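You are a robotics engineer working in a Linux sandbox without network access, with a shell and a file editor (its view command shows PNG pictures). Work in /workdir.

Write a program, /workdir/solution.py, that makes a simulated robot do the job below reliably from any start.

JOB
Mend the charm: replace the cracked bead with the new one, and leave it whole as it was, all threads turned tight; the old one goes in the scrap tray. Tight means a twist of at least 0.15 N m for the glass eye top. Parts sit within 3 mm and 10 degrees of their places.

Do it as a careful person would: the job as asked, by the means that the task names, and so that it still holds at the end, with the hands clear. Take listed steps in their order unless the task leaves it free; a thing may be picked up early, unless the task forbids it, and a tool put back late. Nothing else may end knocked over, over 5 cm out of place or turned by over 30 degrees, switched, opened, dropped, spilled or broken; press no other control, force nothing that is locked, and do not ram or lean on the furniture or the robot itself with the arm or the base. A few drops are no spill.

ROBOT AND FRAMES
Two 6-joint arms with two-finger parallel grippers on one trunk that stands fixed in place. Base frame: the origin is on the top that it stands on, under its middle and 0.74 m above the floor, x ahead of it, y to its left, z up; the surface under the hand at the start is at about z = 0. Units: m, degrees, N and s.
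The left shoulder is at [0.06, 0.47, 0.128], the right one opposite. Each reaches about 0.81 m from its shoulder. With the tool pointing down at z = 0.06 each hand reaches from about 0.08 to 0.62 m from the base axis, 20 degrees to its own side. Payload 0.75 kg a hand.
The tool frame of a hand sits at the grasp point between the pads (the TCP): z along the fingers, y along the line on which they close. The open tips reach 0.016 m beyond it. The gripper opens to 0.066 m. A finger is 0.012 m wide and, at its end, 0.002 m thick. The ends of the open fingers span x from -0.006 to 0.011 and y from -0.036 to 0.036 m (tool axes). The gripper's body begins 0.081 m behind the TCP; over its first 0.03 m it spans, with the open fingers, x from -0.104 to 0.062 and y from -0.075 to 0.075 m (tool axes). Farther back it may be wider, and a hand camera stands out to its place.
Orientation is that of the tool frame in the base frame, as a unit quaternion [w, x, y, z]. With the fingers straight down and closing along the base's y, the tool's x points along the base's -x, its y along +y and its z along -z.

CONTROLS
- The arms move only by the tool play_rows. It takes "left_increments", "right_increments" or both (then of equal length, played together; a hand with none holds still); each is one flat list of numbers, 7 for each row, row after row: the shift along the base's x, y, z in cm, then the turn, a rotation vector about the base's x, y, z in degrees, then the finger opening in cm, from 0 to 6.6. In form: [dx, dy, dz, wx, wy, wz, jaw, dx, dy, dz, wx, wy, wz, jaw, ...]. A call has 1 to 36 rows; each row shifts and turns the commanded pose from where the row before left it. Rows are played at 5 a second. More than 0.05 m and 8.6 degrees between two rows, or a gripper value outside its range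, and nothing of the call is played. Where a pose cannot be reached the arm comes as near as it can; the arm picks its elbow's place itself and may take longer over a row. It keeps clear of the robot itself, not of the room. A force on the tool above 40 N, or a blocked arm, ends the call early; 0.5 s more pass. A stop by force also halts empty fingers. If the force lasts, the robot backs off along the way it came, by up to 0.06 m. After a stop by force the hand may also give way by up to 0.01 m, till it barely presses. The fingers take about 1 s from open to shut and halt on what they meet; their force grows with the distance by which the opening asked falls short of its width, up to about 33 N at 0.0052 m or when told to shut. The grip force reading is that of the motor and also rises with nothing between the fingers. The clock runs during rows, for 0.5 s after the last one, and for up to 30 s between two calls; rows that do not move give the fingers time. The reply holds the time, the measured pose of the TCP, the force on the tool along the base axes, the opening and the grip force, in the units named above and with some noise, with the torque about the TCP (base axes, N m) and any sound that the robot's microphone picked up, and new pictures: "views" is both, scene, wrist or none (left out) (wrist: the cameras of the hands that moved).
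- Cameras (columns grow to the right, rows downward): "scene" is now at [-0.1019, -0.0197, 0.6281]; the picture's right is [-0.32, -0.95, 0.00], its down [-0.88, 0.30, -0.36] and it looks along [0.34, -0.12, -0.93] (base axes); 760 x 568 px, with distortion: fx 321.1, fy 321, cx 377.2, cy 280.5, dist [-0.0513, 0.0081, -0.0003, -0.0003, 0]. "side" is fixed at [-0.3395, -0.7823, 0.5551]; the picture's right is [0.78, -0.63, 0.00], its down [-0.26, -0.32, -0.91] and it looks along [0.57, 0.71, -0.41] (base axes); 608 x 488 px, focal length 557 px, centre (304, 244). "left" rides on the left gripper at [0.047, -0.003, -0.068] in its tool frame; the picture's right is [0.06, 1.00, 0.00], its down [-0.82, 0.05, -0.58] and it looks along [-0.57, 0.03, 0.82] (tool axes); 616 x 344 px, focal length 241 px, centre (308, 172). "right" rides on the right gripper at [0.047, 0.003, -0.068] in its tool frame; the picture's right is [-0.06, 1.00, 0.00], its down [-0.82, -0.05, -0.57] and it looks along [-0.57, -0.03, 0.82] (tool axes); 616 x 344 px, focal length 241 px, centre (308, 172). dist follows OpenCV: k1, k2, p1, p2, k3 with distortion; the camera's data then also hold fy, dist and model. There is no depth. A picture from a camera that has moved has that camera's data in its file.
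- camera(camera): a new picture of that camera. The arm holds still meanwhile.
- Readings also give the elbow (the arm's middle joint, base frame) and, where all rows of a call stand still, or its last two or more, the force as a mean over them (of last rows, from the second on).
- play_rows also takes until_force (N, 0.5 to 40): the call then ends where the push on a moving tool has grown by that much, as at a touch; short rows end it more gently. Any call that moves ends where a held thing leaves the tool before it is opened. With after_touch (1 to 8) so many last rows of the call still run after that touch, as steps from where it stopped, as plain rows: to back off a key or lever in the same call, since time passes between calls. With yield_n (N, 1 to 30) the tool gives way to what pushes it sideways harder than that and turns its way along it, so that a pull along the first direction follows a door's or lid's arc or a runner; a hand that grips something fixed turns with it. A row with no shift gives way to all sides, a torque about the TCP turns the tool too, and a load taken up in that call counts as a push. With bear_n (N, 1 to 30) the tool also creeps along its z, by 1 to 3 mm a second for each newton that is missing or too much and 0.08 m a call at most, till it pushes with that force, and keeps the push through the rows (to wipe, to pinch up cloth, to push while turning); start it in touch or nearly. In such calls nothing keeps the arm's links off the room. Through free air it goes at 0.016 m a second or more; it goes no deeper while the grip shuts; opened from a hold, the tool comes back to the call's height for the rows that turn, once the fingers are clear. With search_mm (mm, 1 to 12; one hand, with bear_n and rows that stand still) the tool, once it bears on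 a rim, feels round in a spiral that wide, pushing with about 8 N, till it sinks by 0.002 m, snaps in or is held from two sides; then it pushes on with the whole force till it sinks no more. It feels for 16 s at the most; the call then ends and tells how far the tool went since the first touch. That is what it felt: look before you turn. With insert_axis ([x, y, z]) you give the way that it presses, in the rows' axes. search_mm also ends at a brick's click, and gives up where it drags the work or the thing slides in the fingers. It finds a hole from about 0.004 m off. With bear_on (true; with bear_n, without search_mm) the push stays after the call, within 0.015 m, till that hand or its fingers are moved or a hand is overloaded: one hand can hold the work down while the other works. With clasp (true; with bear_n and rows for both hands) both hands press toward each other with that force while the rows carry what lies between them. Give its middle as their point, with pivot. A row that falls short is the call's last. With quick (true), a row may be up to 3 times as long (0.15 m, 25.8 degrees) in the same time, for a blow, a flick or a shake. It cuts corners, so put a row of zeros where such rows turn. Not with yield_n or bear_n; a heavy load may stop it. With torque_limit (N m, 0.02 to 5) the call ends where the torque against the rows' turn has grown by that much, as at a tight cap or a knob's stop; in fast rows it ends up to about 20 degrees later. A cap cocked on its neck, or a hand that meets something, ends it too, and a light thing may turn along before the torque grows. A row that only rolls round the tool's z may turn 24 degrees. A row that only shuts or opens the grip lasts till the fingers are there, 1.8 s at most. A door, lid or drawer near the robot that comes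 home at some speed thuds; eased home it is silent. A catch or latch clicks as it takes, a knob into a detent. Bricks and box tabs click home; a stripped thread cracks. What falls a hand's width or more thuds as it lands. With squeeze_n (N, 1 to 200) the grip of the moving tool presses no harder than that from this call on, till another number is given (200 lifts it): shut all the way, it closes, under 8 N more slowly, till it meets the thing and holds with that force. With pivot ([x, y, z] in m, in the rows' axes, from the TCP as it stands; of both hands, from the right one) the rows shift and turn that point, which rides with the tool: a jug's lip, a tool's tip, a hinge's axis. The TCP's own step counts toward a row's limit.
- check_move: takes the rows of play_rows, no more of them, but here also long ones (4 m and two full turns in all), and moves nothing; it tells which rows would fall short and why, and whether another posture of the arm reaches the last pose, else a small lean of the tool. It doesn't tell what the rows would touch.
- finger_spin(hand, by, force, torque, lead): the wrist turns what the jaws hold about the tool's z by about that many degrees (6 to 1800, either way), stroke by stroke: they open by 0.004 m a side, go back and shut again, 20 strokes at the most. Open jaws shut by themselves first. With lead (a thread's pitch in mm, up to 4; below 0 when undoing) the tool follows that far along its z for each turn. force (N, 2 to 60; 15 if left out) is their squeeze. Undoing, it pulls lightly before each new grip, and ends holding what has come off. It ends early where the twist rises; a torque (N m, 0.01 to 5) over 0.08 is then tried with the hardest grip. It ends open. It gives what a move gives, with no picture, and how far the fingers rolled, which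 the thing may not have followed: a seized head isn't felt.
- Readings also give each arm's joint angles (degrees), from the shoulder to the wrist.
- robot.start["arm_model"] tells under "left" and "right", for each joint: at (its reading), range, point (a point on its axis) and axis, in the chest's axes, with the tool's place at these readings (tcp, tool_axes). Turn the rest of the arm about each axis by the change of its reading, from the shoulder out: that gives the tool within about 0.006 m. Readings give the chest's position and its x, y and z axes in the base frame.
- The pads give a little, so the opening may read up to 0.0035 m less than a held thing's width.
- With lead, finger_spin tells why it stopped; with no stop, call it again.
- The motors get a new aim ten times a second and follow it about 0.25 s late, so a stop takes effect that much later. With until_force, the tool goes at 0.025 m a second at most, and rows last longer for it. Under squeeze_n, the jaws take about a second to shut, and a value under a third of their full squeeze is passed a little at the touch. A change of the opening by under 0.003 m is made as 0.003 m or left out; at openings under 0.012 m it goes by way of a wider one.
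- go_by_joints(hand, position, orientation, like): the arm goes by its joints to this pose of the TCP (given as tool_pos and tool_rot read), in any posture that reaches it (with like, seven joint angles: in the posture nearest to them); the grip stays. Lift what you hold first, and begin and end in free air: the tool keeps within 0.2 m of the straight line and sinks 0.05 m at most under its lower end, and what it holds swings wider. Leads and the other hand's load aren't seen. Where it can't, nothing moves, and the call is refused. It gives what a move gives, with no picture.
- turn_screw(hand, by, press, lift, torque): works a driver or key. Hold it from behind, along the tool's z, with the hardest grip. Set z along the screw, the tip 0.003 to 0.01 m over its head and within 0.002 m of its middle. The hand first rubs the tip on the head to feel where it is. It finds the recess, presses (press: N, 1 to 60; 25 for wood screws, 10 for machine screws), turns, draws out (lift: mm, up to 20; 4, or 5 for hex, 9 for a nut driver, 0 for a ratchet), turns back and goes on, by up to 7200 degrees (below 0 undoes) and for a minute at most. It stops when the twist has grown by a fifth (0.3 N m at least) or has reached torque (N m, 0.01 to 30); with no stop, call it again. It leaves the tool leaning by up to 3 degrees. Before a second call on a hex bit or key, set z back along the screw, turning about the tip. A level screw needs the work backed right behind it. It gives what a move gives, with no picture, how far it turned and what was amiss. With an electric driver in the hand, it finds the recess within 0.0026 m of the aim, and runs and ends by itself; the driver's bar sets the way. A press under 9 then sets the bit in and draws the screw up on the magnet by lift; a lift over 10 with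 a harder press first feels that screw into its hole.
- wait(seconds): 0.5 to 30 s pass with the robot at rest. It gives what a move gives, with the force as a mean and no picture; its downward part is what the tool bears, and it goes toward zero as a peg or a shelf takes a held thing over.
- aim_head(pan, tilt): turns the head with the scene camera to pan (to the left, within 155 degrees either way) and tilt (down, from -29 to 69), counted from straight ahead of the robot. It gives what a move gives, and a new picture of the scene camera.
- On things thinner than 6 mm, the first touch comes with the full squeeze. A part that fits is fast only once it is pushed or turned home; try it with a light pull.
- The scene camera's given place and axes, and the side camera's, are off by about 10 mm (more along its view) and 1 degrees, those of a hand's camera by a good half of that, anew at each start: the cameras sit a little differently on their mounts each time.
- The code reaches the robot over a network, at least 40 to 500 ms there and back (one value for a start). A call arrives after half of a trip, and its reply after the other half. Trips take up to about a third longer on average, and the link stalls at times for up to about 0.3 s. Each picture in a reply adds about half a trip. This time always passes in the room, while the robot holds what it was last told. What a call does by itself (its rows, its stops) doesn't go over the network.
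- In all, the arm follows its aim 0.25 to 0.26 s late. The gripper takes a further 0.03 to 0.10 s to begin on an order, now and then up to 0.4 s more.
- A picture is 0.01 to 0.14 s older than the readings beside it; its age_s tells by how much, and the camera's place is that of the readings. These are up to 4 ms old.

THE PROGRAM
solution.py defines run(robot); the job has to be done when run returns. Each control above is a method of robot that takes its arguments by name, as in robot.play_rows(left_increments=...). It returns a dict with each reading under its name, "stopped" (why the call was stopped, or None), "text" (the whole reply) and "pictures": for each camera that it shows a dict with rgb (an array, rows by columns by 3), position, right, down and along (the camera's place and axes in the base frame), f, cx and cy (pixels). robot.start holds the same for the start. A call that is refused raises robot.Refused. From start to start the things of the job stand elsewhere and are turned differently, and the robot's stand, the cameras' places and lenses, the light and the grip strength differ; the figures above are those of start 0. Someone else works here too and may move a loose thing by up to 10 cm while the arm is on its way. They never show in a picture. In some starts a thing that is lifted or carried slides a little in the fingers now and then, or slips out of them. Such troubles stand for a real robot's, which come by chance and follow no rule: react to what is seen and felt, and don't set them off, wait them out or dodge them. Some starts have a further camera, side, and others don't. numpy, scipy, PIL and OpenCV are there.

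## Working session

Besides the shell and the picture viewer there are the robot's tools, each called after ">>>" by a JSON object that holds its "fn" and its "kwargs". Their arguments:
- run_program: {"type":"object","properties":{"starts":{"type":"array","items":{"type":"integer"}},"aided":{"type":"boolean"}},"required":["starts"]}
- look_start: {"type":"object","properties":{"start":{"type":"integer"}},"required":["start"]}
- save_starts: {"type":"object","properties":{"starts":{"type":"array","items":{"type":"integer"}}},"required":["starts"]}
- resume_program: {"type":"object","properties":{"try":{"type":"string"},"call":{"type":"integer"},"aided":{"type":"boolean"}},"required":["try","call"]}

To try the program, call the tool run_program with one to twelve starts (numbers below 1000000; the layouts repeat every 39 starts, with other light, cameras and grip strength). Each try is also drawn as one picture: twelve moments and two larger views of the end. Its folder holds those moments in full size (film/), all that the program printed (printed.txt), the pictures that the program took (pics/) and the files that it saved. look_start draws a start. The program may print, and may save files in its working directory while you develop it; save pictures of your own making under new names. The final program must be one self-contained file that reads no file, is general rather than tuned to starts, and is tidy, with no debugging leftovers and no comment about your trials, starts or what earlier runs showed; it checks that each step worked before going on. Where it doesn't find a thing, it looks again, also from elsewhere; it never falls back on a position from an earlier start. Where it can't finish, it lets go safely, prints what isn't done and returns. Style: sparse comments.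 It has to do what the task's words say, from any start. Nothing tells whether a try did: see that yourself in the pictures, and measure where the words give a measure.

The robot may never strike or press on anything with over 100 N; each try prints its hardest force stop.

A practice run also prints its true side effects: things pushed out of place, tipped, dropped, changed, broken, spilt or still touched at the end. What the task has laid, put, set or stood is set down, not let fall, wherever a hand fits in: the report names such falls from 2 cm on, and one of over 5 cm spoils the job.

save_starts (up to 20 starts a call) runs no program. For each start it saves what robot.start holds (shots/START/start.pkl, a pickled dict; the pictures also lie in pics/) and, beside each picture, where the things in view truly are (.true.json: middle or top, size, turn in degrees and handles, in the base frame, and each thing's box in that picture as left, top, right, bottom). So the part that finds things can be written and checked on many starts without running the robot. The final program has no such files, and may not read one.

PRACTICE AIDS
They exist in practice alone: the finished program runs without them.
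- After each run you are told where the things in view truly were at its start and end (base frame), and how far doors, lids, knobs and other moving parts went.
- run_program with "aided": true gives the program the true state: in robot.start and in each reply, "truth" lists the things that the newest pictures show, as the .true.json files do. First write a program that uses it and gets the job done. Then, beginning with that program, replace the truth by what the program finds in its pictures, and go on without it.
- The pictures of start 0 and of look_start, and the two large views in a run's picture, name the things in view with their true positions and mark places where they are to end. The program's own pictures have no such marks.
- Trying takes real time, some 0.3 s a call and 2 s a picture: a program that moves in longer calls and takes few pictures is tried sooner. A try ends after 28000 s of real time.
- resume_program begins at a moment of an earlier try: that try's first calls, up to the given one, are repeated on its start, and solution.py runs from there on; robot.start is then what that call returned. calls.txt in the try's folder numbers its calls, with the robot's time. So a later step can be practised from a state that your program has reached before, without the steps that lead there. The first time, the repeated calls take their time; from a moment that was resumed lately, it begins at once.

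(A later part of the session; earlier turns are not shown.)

```bash
cd /workdir; cat dev/p2_vision.py; cat dev/mont.py; cat tools_list.py
```

```text
# ---------------------------------------------------------------- shapes

def lathe(profile):
    """Points of a turned body; the profile is (height, radius) in mm."""
    ring = heading(np.arange(72) * 5 * DEG)
    return np.vstack([radius * ring + height * UP for height, radius in profile]) * MM


def ball(radius, height):
    angles = np.linspace(-1, 1, 19) * np.arcsin(height / 2 / radius)
    return lathe(zip(radius * np.sin(angles), radius * np.cos(angles)))


def drum(radius, height, bevel):
    half = height / 2
    return lathe([(-half, radius - bevel), (bevel - half, radius), (half - bevel, radius), (half, radius - bevel)])


def raised(pieces, height):
    return [(colour, points + height * UP) for colour, points in pieces]


# Convex pieces of a finger at y > 0, with the jaws shut.
TIP = np.array([[12.2, 8.24, 0], [9.4, 0, 15.8], [-1.0, 0, 15.8], [-9.9, 2.35, -10]]) * MM
FINGER = [np.array(piece) * MM for piece in (
    [[9.4, 0, 15.8], [-1, 0, 15.8], [12.2, 8.5, 0], [15, 19, -16], [14.5, 2.5, -16], [-12, 2.8, -16], [-10, 19, -16]],
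    [[15, 19, -16], [14.5, 2.5, -16], [-12, 2.8, -16], [22, 50, -40], [22, 5, -50], [-24, 5, -50], [-20, 50, -50]])]

BASE = [("foot", lathe([(0, 43), (2, 45), (14, 45), (18.5, 39)])),
        ("brass", lathe([(18.5, 15.8), (20.5, 15.8), (28, 9)])),
        ("violet", ball(17.1, 31) + 43.3 * MM * UP),
        ("brass", drum(11, 12, 1) + 65 * MM * UP)]
ROD_RADIUS, ROD_TOP = 2.5, 147


class Part:
    """A loose part. Its frame sits where it is gripped, z along its bore."""

    def __init__(self, name, pieces, seat, width, below, above, depth):
        self.name, self.pieces = name, pieces
        self.seat, self.width, self.below, self.above = seat * MM, width * MM, below * MM, above * MM
        self.grip = np.array([0 if name == "glass eye top" else 3, 0, depth]) * MM
        self.pose = None


def make_parts():
    bead = [("teal", ball(16.05, 29))]
    spacer = [("white", drum(12, 12, 1.1))]
    carnelian = [("orange", lathe([(-13, 9.1), (-9.5, 11), (-4, 12), (4, 12), (9.5, 11), (13, 9.1)]))]
    top = [("brass", lathe([(-37, 8.9), (-25, 8.9), (-20, 4.6)])),
           ("blue", drum(22, 11.8, 2.7)[:, [0, 2, 1]])]
    return (Part("cracked bead", bead, 85.4, 32, 14.5, 14.5, 8), Part("new bead", bead, 85.4, 32, 14.5, 14.5, 8),
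            Part("white spacer", spacer, 106, 24, 6, 6, 13), Part("carnelian bead", carnelian, 125, 24, 13, 13, 12),
            Part("glass eye top", top, 175, 44, 37, 22, 6))


# ---------------------------------------------------------------- pictures

class View:
    """A picture with the pose of its camera."""

    def __init__(self, picture, pose=None):
        axes = np.array([picture["right"], picture["down"], picture["along"]]).T
        self.pose = pose or Pose(picture["position"], axes)
        self.image = picture["rgb"].astype(np.float32)
        self.focal = np.array([picture["f"], picture.get("fy", picture["f"])])
        self.centre = np.array([picture["cx"], picture["cy"]]) - 0.5
        self.bulge = picture.get("dist", [0, 0])[:2]
        self.hidden = np.zeros(self.image.shape[:2], np.uint8)
        self._colours = None

    def project(self, points):
        local = (points - self.pose.p) @ self.pose.R
        flat = local[..., :2] / np.maximum(local[..., 2:], 0.005)
        r2 = np.minimum(np.sum(flat ** 2, -1, keepdims=True), 3)
        return flat * (1 + self.bulge[0] * r2 + self.bulge[1] * r2 ** 2) * self.focal + self.centre

    def ray(self, pixels):
        seen = flat = (np.asarray(pixels, float) - self.centre) / self.focal
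        for _ in range(8):
            r2 = np.sum(flat ** 2, -1, keepdims=True)
            flat = seen / (1 + self.bulge[0] * r2 + self.bulge[1] * r2 ** 2)
        return unit(np.concatenate([flat, np.ones_like(flat[..., :1])], -1) @ self.pose.R.T)

    def at_height(self, pixels, height):
        ray = self.ray(pixels)
        return self.pose.p + ray * ((height - self.pose.p[2]) / np.minimum(ray[..., 2:], -0.01))

    def paint(self, mask, points, value=1, rim=0):
        hull = np.round(cv2.convexHull(self.project(points).astype(np.float32)) * 8).astype(np.int32)
        cv2.fillConvexPoly(mask, hull, value, shift=3)
        if rim:
            cv2.polylines(mask, [hull], True, value, 2 * rim + 1, shift=3)

    def cover(self, points):
        self.paint(self.hidden, points, rim=3)

    def inside(self, pixels, border=3):
        return np.all((pixels >= border) & (pixels < np.array(self.hidden.shape[::-1]) - border - 1), -1)

    def sample(self, layer, pixels):
        pixels = np.asarray(pixels, np.float32)
        return cv2.remap(layer, pixels[..., 0], pixels[..., 1], cv2.INTER_LINEAR, borderMode=cv2.BORDER_REPLICATE)

    @property
    def colours(self):
        if self._colours is None:
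            self._colours = sort_colours(self.image)
        return self._colours

    def edges(self, pixels, normals, reach):
        """Distance along each normal to the clearest edge, and its contrast."""
        steps = np.arange(-reach - 1.5, reach + 1.51, 0.5)
        lines = pixels[:, None] + steps[:, None] * normals[:, None]
        along = normals[:, None, ::-1] * [-1, 1]
        shades = sum(self.sample(self.image, lines + k * along) for k in (-1, 0, 1)) / 3
        slope, steps = norm(shades[:, 2:] - shades[:, :-2]), steps[1:-1]
        best = (slope * np.exp(-0.5 * (steps / reach) ** 2))[:, 2:-2].argmax(1) + 2
        near = np.take_along_axis(slope, best[:, None] + np.arange(-2, 3), 1)
        weight = np.maximum(near - 0.4 * near[:, 2:3], 0) + 1e-6
        return steps[best] + weight @ np.arange(-1, 1.1, 0.5) / weight.sum(1), near[:, 2]

    def outline(self, points, spacing):
        """Points on a convex body's outline, with their outward normals in the picture."""
        pixels = self.project(points)
        order = cv2.convexHull(pixels.astype(np.float32), returnPoints=False)[:, 0]
        after = np.roll(order, -1)
        sides = pixels[after] - pixels[order]
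        ends = np.r_[0, np.cumsum(norm(sides))]
        marks = np.arange(0, ends[-1], max(min(spacing, ends[-1] / 24), ends[-1] / 300))
        k = np.searchsorted(ends, marks, "right") - 1
        share = ((marks - ends[k]) / norm(sides)[k])[:, None]
        normals = unit(sides[k])[:, ::-1] * [1, -1]
        return points[order[k]] * (1 - share) + points[after[k]] * share, normals

    def front_to_back(self, pieces, pose):
        level = pose.inverse()(self.pose.p)[2]
        gaps = [abs(np.clip(level, points[:, 2].min(), points[:, 2].max()) - level) for _, points in pieces]
        return [(pieces[i][0], pose(pieces[i][1])) for i in np.argsort(gaps, kind="stable")]

    def contour(self, pieces, pose):
        """The visible outline of a stack of convex pieces."""
        hidden, found = self.hidden.copy(), []
        for _, points in self.front_to_back(pieces, pose):
            spots, normals = self.outline(points, 3)
            pixels = self.project(spots)
            seen = self.inside(pixels)
            seen[seen] = hidden[tuple(np.round(pixels[seen]).astype(int).T[::-1])] == 0
            found.append(np.c_[spots, normals][seen])
            self.paint(hidden, points, rim=1)
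        found = np.vstack(found)
        return found[:, :3], found[:, 3:]

    def regions(self, pieces, pose):
        """The visible area of each colour of the body, and the whole of it."""
        labels = np.zeros_like(self.hidden)
        names = sorted({colour for colour, _ in pieces})
        for colour, points in self.front_to_back(pieces, pose)[::-1]:
            self.paint(labels, points, names.index(colour) + 1)
        return {name: (labels == k + 1) & (self.hidden == 0) for k, name in enumerate(names)}, labels > 0

    def likeness(self, pieces, pose):
        """For each visible colour of the body, the share of its area that has that colour."""
        regions, _ = self.regions(pieces, pose)
        return {name: float(self.colours[name][area].mean()) for name, area in regions.items()
                if name in self.colours and area.sum() > 25}

    def shift_onto(self, pieces, pose, reach):
        """Shifts the body across the picture to where its colours are."""
        regions, whole = self.regions(pieces, pose)
        if not whole.any():
            return pose
        x, y, w, h = cv2.boundingRect(cv2.dilate(whole.astype(np.uint8), np.ones((11, 11))))
        score = np.zeros((2 * reach + 1, 2 * reach + 1))
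        for name, area in regions.items():
            if name in self.colours and area.sum() > 10:
                area = area.astype(np.float32)
                pattern = (area - cv2.dilate(area, np.ones((9, 9))) * ~whole) / np.sqrt(area.sum())
                field = np.pad(self.colours[name], reach)[y:y + h + 2 * reach, x:x + w + 2 * reach]
                score += cv2.matchTemplate(field, pattern[y:y + h, x:x + w].astype(np.float32), cv2.TM_CCORR)
        score -= 0.02 * np.abs(score).max() * norm(np.moveaxis(np.indices(score.shape), 0, -1) / reach - 1) + 1e-9
        shift = np.array(np.unravel_index(score.argmax(), score.shape))[::-1] - reach
        middle = pose(np.mean([points.mean(0) for _, points in pieces], 0))
        depth = (middle - self.pose.p) @ self.pose.axis
        return pose.shifted(self.pose.R[:, :2] @ (shift / self.focal) * depth)

    def fit(self, pieces, pose, spread=(0.01, 0.01, 0.01, 0.1, 0.1, 1e-4), reaches=(6, 4, 3, 2, 2), prior=None):
        """Fits the body's outline to the picture's edges. Gives the pose and the share that fits.

        spread is how far the pose may be from prior: shifts along the base's axes, turns about its own."""
        prior, share = prior or pose, 0.0
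        for reach in reaches:
            spots, normals = self.contour(pieces, pose)
            if len(spots) < 12:
                return pose, 0.0
            misses, contrast = self.edges(self.project(spots), normals, reach)
            local = self.pose.inverse()(spots)
            pull = np.c_[normals, -np.sum(normals * local[:, :2], 1) / local[:, 2]]
            pull = pull * self.focal[0] / local[:, 2:] @ self.pose.R.T
            slope = np.c_[pull, np.cross(spots - pose.p, pull) @ pose.R]
            stiffness = 1 / np.square(spread)
            back = np.r_[prior.p - pose.p, turn_vector(pose.R.T @ prior.R)]
            step = np.zeros(6)
            for k in range(6):
                scale = 0.2 * reach * (2 if k < 2 else 1)
                weight = np.clip(contrast / 25, 0, 1) / (1 + ((misses - slope @ step) / scale) ** 2)
                step = np.linalg.solve(slope.T * weight @ slope + np.diag(stiffness),
                                       slope.T @ (weight * misses) + stiffness * back)
            pose = Pose(pose.p + step[:3], pose.R @ turn(step[3:]))
            share = np.mean((np.abs(misses - slope @ step) < 0.8) & (contrast > 8))
        return pose, share


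def sort_colours(image):
    smooth = cv2.GaussianBlur(image, (0, 0), 0.8) / 255
    hue, tint, light = np.moveaxis(cv2.cvtColor(smooth, cv2.COLOR_RGB2HSV), -1, 0)

    def band(middle, width, least):
        return (np.abs((hue - middle + 180) % 360 - 180) < width) & (tint > least) & (light > 0.1)

    masks = {"violet": band(285, 28, 0.28), "teal": band(170, 24, 0.25), "orange": band(14, 12, 0.58),
             "blue": band(230, 18, 0.45),
             "foot": (light < 0.6 * np.percentile(light, 75)) & (tint < 0.4) & (light > 0.12)}
    return {name: mask.astype(np.float32) for name, mask in masks.items()}


def fit_camera(camera, picture, opening):
    """Corrects a hand camera's pose in the tool from the edges of the open fingertips."""
    corners = np.array([(TIP + [0, opening / 2, 0]) * [1, side, 1] for side in (-1, 1)])
    spots, ahead = [], []
    for corner, side in zip(corners, (-1, 1)):
        for k, count in enumerate((14, 8, 18)):
            line = np.linspace(corner[k], corner[k + 1], count + 4)[2:-2]
            spots.append(line)
            ahead.append(line + side * (corner[k + 1] - corner[k]) * 0.01)
    spots, ahead = np.vstack(spots), np.vstack(ahead)

    def moved(x):
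        view.pose = Pose(camera.p + x[:3], turn(x[3:]) @ camera.R)
        pixels = view.project(spots)
        return pixels, unit(view.project(ahead) - pixels)[:, ::-1] * [-1, 1]

    view = View(picture)
    grey = cv2.GaussianBlur(view.image.max(2), (0, 0), 1.2)
    shifts = np.mgrid[-40:41, -40:41].reshape(2, -1).T[:, None]
    best = (-1, None)
    for nearer in np.arange(-20, 21, 2.5) * MM:
        pixels, normals = moved(np.r_[camera.axis * nearer, 0, 0, 0])
        outer, inner = (view.sample(grey, pixels + shifts + k * normals) for k in (2.5, -2.5))
        score = np.clip((outer - inner) / (outer + inner + 20), -0.3, 0.3).mean(1)
        depth = view.pose.inverse()(spots)[:, 2].mean()
        if score.max() > best[0]:
            best = score.max(), view.pose.p - camera.p - camera.R[:, :2] @ (shifts[score.argmax(), 0] / view.focal) * depth
    x = np.r_[best[1], 0, 0, 0]
    for reach in (4, 2, 2):
        pixels, normals = moved(x)
        found = pixels + normals * view.edges(pixels, normals, reach)[0][:, None]

        def misfit(x):
            return np.r_[np.sum((moved(x)[0] - found) * normals, 1) / 0.3, x[:3] / 0.01, x[3:] / 0.003]

        x = least_squares(misfit, x, loss="cauchy", x_scale=0.003).x
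    share = np.mean(np.abs(misfit(x)[:-6]) < 2.5)
    return view.pose, share
import sys
from PIL import Image, ImageDraw
def mont(files,out='/tmp/m.png',cols=2,scale=1.0,crop=None):
    ims=[Image.open(f).convert('RGB') for f in files]
    if crop: ims=[i.crop(crop) for i in ims]
    ims=[i.resize((int(i.width*scale),int(i.height*scale)),Image.LANCZOS) for i in ims]
    w=max(i.width for i in ims);h=max(i.height for i in ims)
    W=Image.new('RGB',(w*cols,h*((len(ims)+cols-1)//cols)))
    for j,(i,f) in enumerate(zip(ims,files)):
        ImageDraw.Draw(i).text((2,2),f.split('/')[-1][:-4],fill=(255,0,255))
        W.paste(i,((j%cols)*w,(j//cols)*h))
    W.save(out)
if __name__=='__main__':
    a=sys.argv[1:]
    crop=None
    if ',' in a[2]: crop=tuple(map(int,a[2].split(','))); a.pop(2)
    mont(a[2:],cols=int(a[0]),scale=float(a[1]),crop=crop)
import json,pickle,glob
for i in range(40):
    T={}
    for c in ['scene','left','right','side']:
        try: t=json.load(open(f'shots/{i}/pics/000_{c}.true.json'))['things']
        except: continue
        for x in t:
            if 'centre' in x: T[x['name']]=x
    s=pickle.load(open(f'shots/{i}/start.pkl','rb'))
    def f(n,z=False):
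        if n not in T: return '   none'.ljust(20)
        x=T[n]; return (f"{x['centre'][0]:.3f},{x['centre'][1]:.3f}"+(f",{x['centre'][2]:.3f} t{x['tilt']}" if z else '')+f" y{x['yaw']:.0f}").ljust(20)
    print(f'{i:2d}',len(s['pictures']),'C',f('charm foot'),'N',f('new bead',1).ljust(32),'B',f('bead peg board'),'T',f('scrap tray'),'L',f('leaflet'), f"{T['cracked bead']['centre'][2]} {T['glass eye top']['centre'][2]} {T['glass eye top']['yaw']-T['charm foot']['yaw']}", set(T)-{'charm foot','amethyst bead','brass spacer','new bead','white spacer','carnelian bead','glass eye top','cracked bead','scrap tray','leaflet','bead peg board','sealed bead pot'} or '')
```

```bash
cd /workdir; python3 tools_list.py; cat dev/x0.py; cat dev/x1.py; cat shots/0/pics/000_scene.true.json | head -c 3000
```

```text
 0 4 C 0.137,0.022 y-89     N 0.026,-0.310,0.027 t0 y138       B    none              T 0.156,0.185 y-75     L 0.344,-0.014 y-90    0.085 0.167 0.0 
 1 4 C 0.129,-0.046 y-138   N -0.017,-0.233,0.016 t101 y100    B 0.086,-0.264 y-92    T 0.127,0.149 y-55     L 0.484,-0.108 y-92    0.085 0.167 0.0 
 2 4 C 0.195,0.015 y-68     N -0.016,-0.124,0.015 t0 y-46      B 0.080,-0.186 y-76    T 0.011,0.160 y-80     L 0.392,0.151 y-87     0.085 0.167 0.0 
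 3 4 C 0.238,-0.028 y-123   N 0.044,-0.317,0.027 t0 y119       B 0.080,-0.239 y-109   T 0.072,0.165 y-103    L 0.465,-0.019 y-82    0.085 0.167 0.0 
 4 4 C 0.010,0.169 y-114    N 0.187,0.049,0.015 t0 y128        B    none              T 0.218,0.174 y-58     L 0.449,0.147 y-101    0.085 0.167 0.0 
 5 4 C 0.154,-0.002 y-90    N 0.190,-0.098,0.015 t0 y134       B    none              T 0.132,0.188 y-63     L 0.431,-0.108 y-78    0.085 0.167 0.0 
 6 4 C 0.216,-0.040 y-103   N -0.006,-0.342,0.016 t57 y52      B 0.099,-0.259 y-95    T 0.215,0.202 y-93     L 0.416,0.050 y-85     0.085 0.167 0.0 
 7 4 C 0.176,-0.030 y-112   N 0.022,-0.257,0.015 t0 y-104      B -0.051,-0.163 y-94   T 0.142,0.174 y-110    L 0.397,-0.057 y-90    0.085 0.167 0.0 
 8 4 C 0.260,-0.168 y-102   N 0.248,-0.314,0.015 t0 y-76       B    none              T    none              L 0.435,-0.142 y-88    0.085 0.167 0.0 
 9 4 C 0.117,0.007 y-83     N 0.261,-0.112,0.015 t0 y46        B 0.066,-0.207 y-125   T 0.133,0.165 y-110    L 0.439,-0.144 y-97    0.085 0.167 0.0 
10 4 C 0.157,-0.001 y-77    N -0.079,-0.248,0.027 t0 y120      B -0.019,-0.185 y-100  T 0.027,0.149 y-117    L 0.418,0.001 y-97     0.085 0.167 0.0 
11 4 C 0.191,-0.035 y-118   N 0.189,-0.266,0.027 t0 y-170      B 0.144,-0.242 y-107   T 0.134,0.136 y-108    L 0.375,0.064 y-93     0.085 0.167 0.0 
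12 4 C 0.199,0.032 y-62     N -0.016,-0.302,0.015 t0 y-126     B    none              T 0.064,0.166 y-88     L 0.386,-0.080 y-92    0.085 0.167 0.0 
13 4 C 0.147,-0.022 y-65    N 0.145,-0.184,0.027 t0 y-151      B 0.145,-0.210 y-83    T 0.155,0.198 y-74     L 0.384,0.015 y-85     0.085 0.167 0.0 
14 4 C 0.138,-0.033 y-140   N 0.074,-0.269,0.027 t2 y-145      B 0.142,-0.225 y-129   T 0.138,0.127 y-126    L 0.422,0.067 y-100    0.085 0.167 0.0 
15 4 C 0.296,0.080 y-87     N 0.137,-0.170,0.027 t0 y-105      B 0.142,-0.241 y-86    T 0.161,0.065 y-65     L 0.463,-0.109 y-88    0.085 0.167 0.0 
16 4 C 0.227,0.043 y-86     N 0.155,-0.047,0.015 t0 y-12       B    none              T 0.090,0.183 y-89     L 0.425,0.131 y-98     0.085 0.167 0.0 
17 4 C 0.089,0.187 y-100    N 0.124,0.001,0.015 t0 y77         B    none              T 0.228,0.149 y-76     L 0.415,0.135 y-93     0.085 0.167 0.0 
18 4 C 0.177,-0.034 y-16    N 0.161,-0.181,0.027 t0 y14        B 0.105,-0.254 y-87    T 0.137,0.159 y-87     L 0.403,-0.105 y-82    0.085 0.167 0.0 
19 4 C 0.199,0.061 y-90     N 0.123,-0.034,0.015 t0 y-41       B 0.137,-0.200 y-105   T    none              L 0.387,-0.030 y-93    0.085 0.167 0.0 
20 4 C 0.147,-0.025 y-29    N 0.196,-0.112,0.016 t143 y-36     B 0.163,-0.243 y-88    T 0.136,0.131 y-70     L 0.427,0.104 y-79     0.085 0.167 0.0 
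21 4 C 0.101,0.123 y-95     N 0.222,-0.257,0.015 t0 y119       B    none              T 0.101,0.258 y-104    L    none              0.085 0.167 0.0 
22 4 C 0.171,0.017 y-48     N -0.037,-0.112,0.015 t0 y-24      B 0.065,-0.195 y-79    T 0.242,0.190 y-84     L 0.467,-0.100 y-95    0.085 0.167 0.0 
23 4 C 0.127,0.012 y-63     N 0.268,-0.232,0.015 t0 y5         B 0.188,-0.228 y-85    T 0.192,0.189 y-55     L 0.436,-0.023 y-91    0.085 0.167 0.0 
24 4 C 0.247,-0.202 y-86    N 0.154,0.049,0.015 t0 y-95        B    none              T 0.112,0.243 y-81     L 0.349,0.109 y-105    0.085 0.167 0.0 
25 4 C 0.142,-0.022 y-126   N 0.040,-0.095,0.016 t57 y140      B 0.114,-0.213 y-63    T 0.153,0.203 y-125    L 0.442,0.084 y-95     0.085 0.167 0.0 
26 4 C 0.141,-0.024 y-105   N 0.215,-0.138,0.015 t0 y-30       B 0.030,-0.223 y-111   T 0.088,0.146 y-66     L 0.393,-0.017 y-97    0.085 0.167 0.0 
27 4 C 0.274,0.018 y-87     N 0.192,-0.097,0.015 t0 y-66       B 0.129,-0.253 y-51    T 0.136,0.061 y-95     L 0.459,-0.005 y-83    0.085 0.167 0.0 
28 4 C 0.218,-0.045 y-168   N 0.015,-0.136,0.027 t0 y-5        B -0.005,-0.215 y-66   T 0.107,0.134 y-128    L 0.399,-0.120 y-90    0.085 0.167 0.0 
29 4 C 0.257,-0.004 y-66    N 0.237,-0.373,0.015 t0 y103       B 0.114,-0.252 y-82    T 0.088,0.171 y-122    L 0.447,-0.004 y-86    0.085 0.167 0.0 
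30 4 C 0.132,-0.009 y-122   N 0.262,0.025,0.015 t0 y-167       B 0.167,-0.243 y-105   T 0.230,0.189 y-114    L 0.483,0.069 y-89     0.085 0.167 0.0 
31 4 C 0.136,-0.029 y129    N -0.014,0.130,0.015 t0 y53        B    none              T    none              L    none              0.085 0.167 0.0 
32 4 C 0.247,0.099 y-45     N 0.217,-0.206,0.027 t0 y-117      B    none              T    none              L 0.440,0.075 y-91     0.085 0.167 0.0 
33 4 C 0.129,-0.003 y-99    N 0.104,-0.291,0.015 t0 y40        B 0.098,-0.165 y-91    T 0.001,0.164 y-91     L 0.416,0.017 y-90     0.085 0.167 0.0 
34 4 C 0.170,0.002 y-107    N 0.346,-0.277,0.016 t36 y143      B 0.149,-0.249 y-64    T 0.138,0.155 y-102    L 0.422,-0.048 y-97    0.085 0.167 0.0 
35 4 C 0.137,-0.074 y97     N -0.078,0.194,0.016 t143 y162     B    none              T    none              L    none              0.085 0.167 0.0 
36 4 C 0.131,-0.057 y-111   N 0.052,-0.186,0.027 t0 y170       B 0.057,-0.256 y-88    T    none              L 0.406,0.051 y-99     0.085 0.167 0.0 
37 4 C 0.175,-0.037 y-76    N 0.089,-0.165,0.015 t0 y-100      B 0.151,-0.255 y-102   T 0.121,0.149 y-86     L 0.400,-0.139 y-101   0.085 0.167 0.0 
38 4 C 0.153,0.013 y-91     N 0.138,-0.098,0.015 t0 y-121      B 0.100,-0.251 y-92    T 0.169,0.181 y-88     L 0.384,-0.073 y-96    0.085 0.167 0.0 
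39 4 C 0.137,0.022 y-89     N 0.026,-0.310,0.027 t0 y138       B    none              T 0.156,0.185 y-75     L    none              0.085 0.167 0.0 
import numpy as np, pickle, os, time
from scipy.spatial.transform import Rotation as Rot
def q2R(q): return Rot.from_quat([q[1],q[2],q[3],q[0]]).as_matrix()
def down(yaw):
    return Rot.from_euler('z',yaw,degrees=True).as_matrix()@np.diag([-1.,1,-1])
class A:
    def __init__(s,robot):
        s.r=robot; s.last=robot.start; s.log=[]
        s.cmd={h:[np.array(s.last[h+'_tool_pos']),q2R(s.last[h+'_tool_rot'])] for h in('left','right')}
        s.jaw={'left':6.6,'right':6.6}
    def pose(s,h): return np.array(s.last[h+'_tool_pos']),q2R(s.last[h+'_tool_rot'])
    def rec(s,r,tag=''):
        s.last=r; s.log.append((tag,r)); return r
    def go(s,h,p,R=None,jaw=None,step=0.03,views=None,hold=0,tag='',**k):
        p0,R0=s.cmd[h]; p=np.array(p,float)
        if R is None: R=R0
        if jaw is not None: s.jaw[h]=jaw
        w=Rot.from_matrix(R@R0.T).as_rotvec(degrees=True)
        n=max(1,int(np.ceil(max(np.linalg.norm(p-p0)/step,np.linalg.norm(w)/8))))
        rows=[*((p-p0)*100/n),*(w/n),s.jaw[h]]*n+[0,0,0,0,0,0,s.jaw[h]]*hold
        if views: k['views']=views
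        r=s.rec(s.r.play_rows(**{h+'_increments':[float(v) for v in rows]},**k),tag)
        s.cmd[h]=[p,R]
        pm,Rm=s.pose(h)
        print(tag,h,'cmd',np.round(p*1000,1),'err',np.round((pm-p)*1000,1),np.round(Rot.from_matrix(Rm@R.T).as_rotvec(degrees=True),2),'F',r[h+'_contact_force'],'T',r[h+'_ft_torque'],'op',r[h+'_opening'],r[h+'_finger_force'],r['stopped'],r['clock'])
        return r
    def save(s): pickle.dump(s.log,open('log.pkl','wb'))
def truth(r,n):
    t=r['truth']; t=t['things'] if isinstance(t,dict) else t
    return [x for x in t if x['name']==n and 'centre' in x][0]
def tilt(yaw,b):
    return Rot.from_euler('z',yaw,degrees=True).as_matrix()@Rot.from_euler('y',-b,degrees=True).as_matrix()@np.diag([-1.,1,-1])
def seed(ch,h,p):
    sh=ch.pt[0]; d=p-sh; a=np.arctan2(d[1],d[0])*ch.ax[0][2]
    return np.array([a,0.1,1.5,0,1.2,0])
class B(A):
    def __init__(s,robot):
        A.__init__(s,robot); s.ch={h:Chain(robot.start,h) for h in s.cmd}; s.qc={h:s.q(h) for h in s.cmd}; s.data=[]
    def q(s,h): return np.radians(s.last[h+'_joint angles'])[J6]
    def goq(s,h,q,views=None,hold=0,tag='',n=None,**k):
        ch=s.ch[h]; q0=s.qc[h]; 
        if n is None: n=max(1,int(np.ceil(np.abs((q-q0)*[1.5,1.5,1.5,1,1,1]).max()/np.radians(4.5))))
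        rows=[]; p0,R0=ch.fk(q0)
        for i in range(1,n+1):
            p,R=ch.fk(q0+(q-q0)*i/n); rows+=[[*((p-p0)*100),*np.degrees(rotv(R@R0.T)),s.jaw[h]]]; p0,R0=p,R
        rows+=[[0,0,0,0,0,0,s.jaw[h]]]*hold
        while rows:
            kk=dict(k)
            if views and len(rows)<=36: kk['views']=views
            r=s.r.play_rows(**{h+'_increments':[float(v) for x in rows[:36] for v in x]},**kk); rows=rows[36:]
            s.last=r
            if 'reach' in r['text'] or r['stopped']: print('TROUBLE',tag,r['stopped'],[l for l in r['text'].split('\n') if 'reach' in l])
        s.qc[h]=q.copy(); s.log.append((tag,dict(r,qc=q.copy(),hand=h)))
        return r
    def gop(s,h,p,R,**k):
        ch=s.ch[h]; p=np.array(p,float); return s.goq(h,ch.ik(p,R,seed(ch,h,p)),**k)
{"time_s": 0.0, "things": [{"name": "charm foot", "centre": [0.137, 0.022, 0.074], "size": [0.09, 0.09, 0.147], "yaw": -89.0, "tilt": 0, "foot_top_z": [0.0, 0.147], "box": [301, 273, 346, 318]}, {"name": "amethyst bead", "centre": [0.137, 0.022, 0.044], "size": [0.034, 0.034, 0.031], "yaw": -89.0, "tilt": 0, "foot_top_z": [0.028, 0.059], "box": [312, 281, 330, 298]}, {"name": "brass spacer", "centre": [0.137, 0.022, 0.065], "size": [0.022, 0.022, 0.012], "yaw": -89.0, "tilt": 0, "foot_top_z": [0.059, 0.071]}, {"name": "new bead", "centre": [0.026, -0.31, 0.027], "size": [0.032, 0.032, 0.029], "yaw": 138.0, "tilt": 0, "foot_top_z": [0.012, 0.041], "box": [491, 282, 508, 298]}, {"name": "white spacer", "centre": [0.137, 0.022, 0.106], "size": [0.024, 0.024, 0.012], "yaw": -89.0, "tilt": 0, "foot_top_z": [0.1, 0.112], "box": [308, 273, 322, 284]}, {"name": "carnelian bead", "centre": [0.137, 0.022, 0.125], "size": [0.024, 0.024, 0.026], "yaw": -89.0, "tilt": 0, "foot_top_z": [0.112, 0.138], "box": [304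, 266, 320, 280]}, {"name": "glass eye top", "centre": [0.137, 0.022, 0.167], "size": [0.044, 0.018, 0.059], "yaw": -89.0, "tilt": 0, "foot_top_z": [0.138, 0.197], "box": [290, 251, 320, 274]}, {"name": "cracked bead", "centre": [0.137, 0.022, 0.085], "size": [0.032, 0.032, 0.029], "yaw": -89.0, "tilt": 0, "foot_top_z": [0.071, 0.1], "box": [308, 273, 325, 290]}, {"name": "scrap tray", "top": [0.156, 0.185, 0.004], "size": [0.11, 0.09], "yaw": -75.0}, {"name": "sealed bead pot", "centre": [0.45, -0.54, 0.039], "size": [0.062, 0.062, 0.078], "yaw": -90.0, "tilt": 0, "foot_top_z": [0.0, 0.078], "box": [489, 87, 525, 130]}, {"name": "sealed bead pot", "centre": [0.47, -0.45, 0.039], "size": [0.062, 0.062, 0.078], "yaw": -90.0, "tilt": 0, "foot_top_z": [0.0, 0.078], "box": [455, 89, 487, 133]}, {"name": "scrap tray", "centre": [0.156, 0.185, 0.013], "size": [0.12, 0.1, 0.026], "yaw": -75.0, "tilt": 0, "foot_top_z": [0.0, 0.026], "box": [203, 275, 281, 348]}, {"name": "sealed bead pot", "centre": [0.46, 0.45, 0.039], "size": [0.062, 0.062, 0.078], "yaw": -90.0, "tilt": 0, "foot_top_z": [0.0, 0.078], "box": [71, 197, 125, 240]}, {"name": "leaflet", "centre": [0.344, -0.014, 0.133], "size": [0.42, 0.193, 0.265], "yaw": -90.0, "tilt": 0, "foot_top_z": [0.0, 0.265], "box": [144, 61, 418, 273]}]}
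```

View /workdir/start0/pics/000_scene.png

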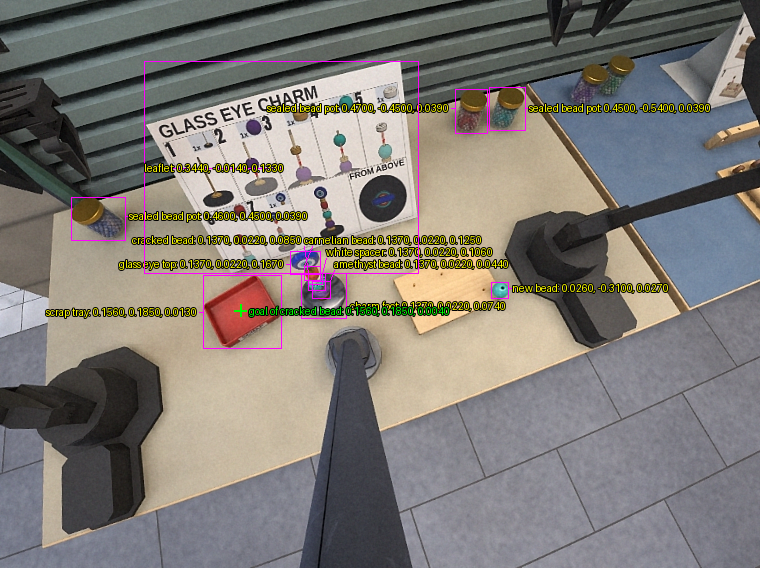

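View /workdir/start0/pics/000_side.png

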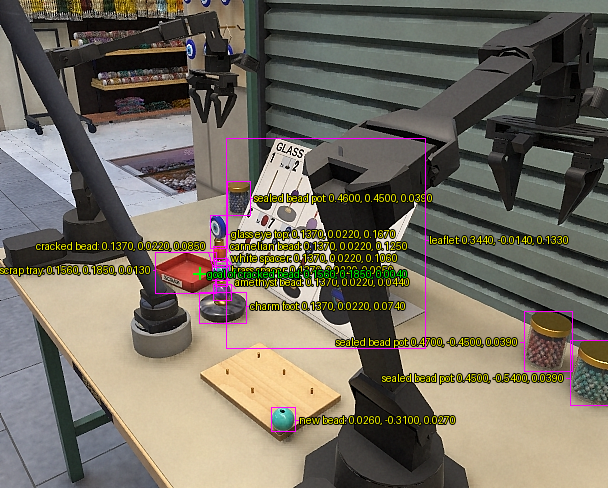

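```bash
cd /workdir; cat dev/fit0.py; cat solution.py | tail -30; ls runs/005_start1/pics | head -30; cat runs/005_start1/calls.txt | head
```

```text
import numpy as np, cv2
from kin import *
def ball(r,h):
    a=np.linspace(-1,1,19)*np.arcsin(h/2/r)
    return [(r*np.sin(t),r*np.cos(t)) for t in a]
def drum(r,h,c): return [(-h/2,r-c),(-h/2+c,r),(h/2-c,r),(h/2,r-c)]
ANG=np.linspace(0,2*np.pi,72,endpoint=False)
def rev(prof,z0=0):
    return np.array([[r*np.cos(a),r*np.sin(a),z+z0] for z,r in prof for a in ANG])/1000
def cam(p):
    R=Rot.from_matrix(np.array([p['right'],p['down'],p['along']]).T).as_matrix()
    return np.array(p['position']),R
def proj(p,X):
    c,R=cam(p); Y=(X-c)@R
    return Y[...,:2]/Y[...,2:]*p['f']+[p['cx'],p['cy']]
def outline(p,V,step=3):
    uv=proj(p,V); idx=cv2.convexHull(uv.astype(np.float32),returnPoints=False)[:,0]
    H=uv[idx]; W=V[idx]; H2=np.roll(H,-1,0); W2=np.roll(W,-1,0)
    L=np.linalg.norm(H2-H,axis=1); S=np.r_[0,np.cumsum(L)]
    s=np.arange(0,S[-1],step); k=np.searchsorted(S,s,'right')-1; t=((s-S[k])/L[k])[:,None]
    d=(H2-H)[k]/L[k,None]; n=np.c_[d[:,1],-d[:,0]]
    X=W[k]*(1-t)+W2[k]*t; u=proj(p,X)
    if np.mean(np.sum(n*(u-u.mean(0)),1))<0: n=-n
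    return X,u,n,H
def edges(img,u,n,reach):
    s=np.arange(-reach-1.5,reach+1.51,0.5); t=np.c_[-n[:,1],n[:,0]]
    acc=0
    for o in(-1,0,1):
        P=(u[:,None]+s[None,:,None]*n[:,None]+o*t[:,None]-0.5+OFF).astype(np.float32)
        acc=acc+cv2.remap(img,P[...,0],P[...,1],cv2.INTER_LINEAR,borderMode=cv2.BORDER_REPLICATE)/3
    g=np.linalg.norm(acc[:,2:]-acc[:,:-2],axis=2); s=s[1:-1]
    sc=g*np.exp(-0.5*(s/reach)**2); sc[:,:2]=0; sc[:,-2:]=0
    k=sc.argmax(1); i=np.arange(len(u)); k=np.clip(k,2,len(s)-3)
    w=np.stack([g[i,k+j] for j in range(-2,3)],1); w=np.maximum(w-0.4*w[:,2:3],0)+1e-6
    return s[k]+(w@np.arange(-2,3)*0.5)/w.sum(1),g[i,k]
OFF=0.0
def fingermask(p):
    g=cv2.GaussianBlur(p['rgb'].max(2),(0,0),1)
    m=(g<np.percentile(g,90)*0.33).astype(np.uint8)
    m[:125]=0
    m=cv2.morphologyEx(m,cv2.MORPH_OPEN,np.ones((3,3)))
    return cv2.dilate(m,np.ones((7,7)))
def measure(p,parts,o,R,reach,mask=None):
    img=p['rgb'].astype(np.float32); c,_=cam(p); zc=((c-o)@R)[2]
    cover=np.zeros(img.shape[:2],np.uint8) if mask is None else mask.copy(); out=[]
    for name,V in sorted(parts.items(),key=lambda kv:abs(kv[1][:,2].mean()-zc)):
        W=V@R.T+o
        if ((W-c)@cam(p)[1])[:,2].min()<0.02: continue
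        X,u,n,H=outline(p,W)
        ui=np.floor(u).astype(int); ok=(ui[:,0]>2)&(ui[:,0]<613)&(ui[:,1]>2)&(ui[:,1]<341)
        ok[ok]=cover[ui[ok,1],ui[ok,0]]==0
        pts=np.round((H-0.5)*8).astype(np.int32)
        cv2.fillConvexPoly(cover,pts,1,shift=3); cv2.polylines(cover,[pts],True,1,3,shift=3)
        if ok.sum()==0: continue
        d,g=edges(img,u[ok],n[ok],reach)
        out.append((name,X[ok],u[ok],n[ok],d,g))
    return out
def fit(p,parts,o,R,reaches=(8,5,3,2,2,2),mask=None,skip=()):
    c,Rc=cam(p)
    for reach in reaches:
        M=[m for m in measure(p,parts,o,R,reach,mask) if m[0] not in skip]
        X,u,n,d,g=[np.concatenate([m[i] for m in M]) for i in range(1,6)]
        Y=(X-c)@Rc
        G=np.c_[n,-(n*Y[:,:2]).sum(1)/Y[:,2]]*(p['f']/Y[:,2:])@Rc.T
        J=np.c_[G,np.cross(X-o,G)]
        x=np.zeros(6); w0=np.clip(g/30,0,1)
        P=np.diag([1/0.01**2]*3+[1/0.1**2]*3); P[3:,3:]+=1e6*np.outer(R[:,2],R[:,2])
        for it in range(6):
            e=d-J@x; w=w0/(1+(e/(0.2*reach))**2)
            x=np.linalg.solve(J.T@(J*w[:,None])+P,J.T@(w*d))
        o=o+x[:3]; R=rotm(x[3:])@R
    e=d-J@x
    return o,R,np.mean((np.abs(e)<0.7)&(g>10)),M
def draw(p,M,k=3):
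    im=cv2.resize(p['rgb'],None,fx=k,fy=k,interpolation=cv2.INTER_CUBIC)
    for name,X,u,n,d,g in M:
        for a,b in zip(u,u+n*d[:,None]):
            cv2.circle(im,tuple(np.round(((a+OFF)*k-0.5)*8).astype(int)),8,(0,255,0),-1,shift=3)
    return im
def model(q):
    return {'foot':rev([(0,45-q['fb']),(q['fb'],45),(q['fh']-q['fc'],45),(q['fh'],45-q['fr'])]),
    'collar':rev([(q['fh'],q['c0']),(q['c2'],q['c0']),(28,q['c1'])]),
    'amethyst':rev(ball(17,31),43.6),'brass':rev(drum(11,12,1.5),65),'bead':rev(ball(16,29),85.4),'spacer':rev(drum(12,12,1.5),106),
    'carn':rev([(-13,q['k0']),(-q['k2'],q['k1']),(-q['k3'],12),(q['k3'],12),(q['k2'],q['k1']),(13,q['k0'])],125),
    'cap':rev([(138,9),(q['e0'],9),(q['e1'],q['e2'])])}
Q=dict(fb=0.5,fh=17,fc=3,fr=4,c0=14,c1=9,c2=21,k0=8,k1=11,k2=9.5,k3=4,e0=149,e1=154,e2=5)
def eye(t=7,c=3,cr=3,z=175):
    V=rev([(-t,22-cr),(-t+c,22),(t-c,22),(t,22-cr)]); return V[:,[0,2,1]]+[0,0,z/1000]
def Rz(d): return rotm(np.array([0,0,np.radians(d)]))
def classes(p):
    h=cv2.cvtColor(cv2.GaussianBlur(p['rgb'],(0,0),0.8),cv2.COLOR_RGB2HSV_FULL).astype(np.float32); H=h[...,0]*360/256;S=h[...,1]/255;V=h[...,2]/255
    def band(c,w,s): return ((np.abs((H-c+180)%360-180)<w)&(S>s)&(V>0.12)).astype(np.float32)
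    return {'amethyst':band(285,25,0.3),'bead':band(170,20,0.3),'carn':band(13,9,0.6),'eye':band(230,15,0.5),'foot':((V<0.55*np.percentile(V,75))&(S<0.4)&(V>0.12)).astype(np.float32)}
def coarse(p,parts,o,R,rng=35):
    C=classes(p); c,Rc=cam(p); zc=((c-o)@R)[2]; lab=np.zeros((344,616),np.uint8); names=list(parts)
    for name,V in sorted(parts.items(),key=lambda kv:-abs(kv[1][:,2].mean()-zc)):
        H=cv2.convexHull(proj(p,V@R.T+o).astype(np.float32)); cv2.fillConvexPoly(lab,np.round(H).astype(np.int32),names.index(name)+1)
    tot=0
    for n in C:
        if n not in names: continue
        m=(lab==names.index(n)+1).astype(np.float32)
        if m.sum()<10: continue
        ring=cv2.dilate(m,np.ones((9,9)))*(lab==0)
        tot=tot+cv2.matchTemplate(cv2.copyMakeBorder(C[n],rng,rng,rng,rng,cv2.BORDER_CONSTANT),(m-ring)/np.sqrt(m.sum()),cv2.TM_CCORR)
    j,i=np.unravel_index(tot.argmax(),tot.shape); mid=o+R[:,2]*0.08; z=(mid-c)@Rc[:,2]
    return o+Rc@np.array([i-rng,j-rng,0])*z/p['f']
            s.last=r
            if 'reach' in r['text'] or r['stopped']: print('TROUBLE',tag,r['stopped'],[l for l in r['text'].split('\n') if 'reach' in l])
        s.qc[h]=q.copy(); s.log.append((tag,dict(r,qc=q.copy(),hand=h)))
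        return r
    def gop(s,h,p,R,**k):
        ch=s.ch[h]; p=np.array(p,float); return s.goq(h,ch.ik(p,R,seed(ch,h,p)),**k)
def run(robot):
    a=B(robot); rng=np.random.default_rng(0)
    c=np.array(truth(robot.start,'charm foot')['centre']); c[2]=0
    for h in('left','right'):
        sh=a.ch[h].pt[0].copy(); sh[2]=0
        a.gop(h,[0.3,sh[1],0.3],tilt(0,0))
    for h in('right','left'):
        sh=a.ch[h].pt[0].copy(); sh[2]=0
        u=c-sh; yaw=np.degrees(np.arctan2(u[1],u[0])); L=np.linalg.norm(u); u/=L; v=np.array([-u[1],u[0],0])
        a.gop(h,c-0.1*u+[0,0,0.27],tilt(yaw,0))
        for back,side,z,b,roll in [(0.1,0,0.22,0,0),(0.06,0,0.22,0,0),(0.03,0,0.23,0,0),(0,0,0.235,0,0),(0.06,0.04,0.22,0,0),(0.06,-0.04,0.22,0,0),(0.1,0,0.16,0,0),(0.16,0,0.12,0,0),(0.2,0,0.08,0,0),(0.25,0,0.08,0,0),(0.16,0,0.16,15,0),(0.14,0,0.2,20,0),(0.1,0,0.2,-10,0),
                                   (0.06,0,0.24,0,40),(0.03,0,0.24,0,80),(0.0,0,0.24,0,120),(0.0,0,0.24,0,60),(0.0,0,0.24,0,0),(0.0,0,0.24,0,-60),(0.0,0,0.24,0,-120),(0.05,0,0.24,0,-40),(0.1,0,0.22,0,0)]:
            a.gop(h,c-back*u+side*v+[0,0,z],tilt(yaw,b)@rotm(np.array([0,0,np.radians(roll)])),views='wrist',hold=2,tag='view')
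        if h=='right':
            a.gop(h,c-0.06*u+[0,0,0.25],tilt(yaw,0)); q0=a.qc[h].copy()
            for j in range(6):
                for d in [3,2.7,2.4,2.1,1.8,1.5,1.2,0.9,0.6,0.3,0,-0.3,-2,-1.7,-1.4,-1.1,-0.8,-0.5,-0.2,0.1,0.4,0.7,0]:
                    q=q0.copy(); q[j]+=np.radians(d); a.goq(h,q,tag=f'j{j}')
        a.gop(h,c-0.1*u+[0,0,0.27],tilt(yaw,0))
        a.gop(h,[0.3,sh[1],0.3],tilt(0,0))
        a.gop(h,[0.3,sh[1],0.2],tilt(0,0))
        for j in (6.6,5,4,3.2,2.4,1.5,0.0,2.4,6.6):
            a.jaw[h]=j; a.goq(h,a.qc[h],hold=5,views='wrist',tag='jaw')
    a.save()
000_left.json
000_left.png
000_right.json
000_right.png
000_scene.json
000_scene.png
000_side.json
000_side.png
006_right.json
006_right.png
007_right.json
007_right.png
008_right.json
008_right.png
010_right.json
010_right.png
011_right.json
011_right.png
012_right.json
012_right.png
014_right.json
014_right.png
015_right.json
015_right.png
016_right.json
016_right.png
018_right.json
018_right.png
019_right.json
019_right.png
1 4.8 s play_rows
2 8.7 s play_rows
3 14.7 s play_rows
4 16.4 s play_rows
5 18.0 s play_rows
6 19.8 s play_rows
7 21.6 s play_rows
8 24.0 s play_rows
9 25.9 s play_rows
10 28.3 s play_rows
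```

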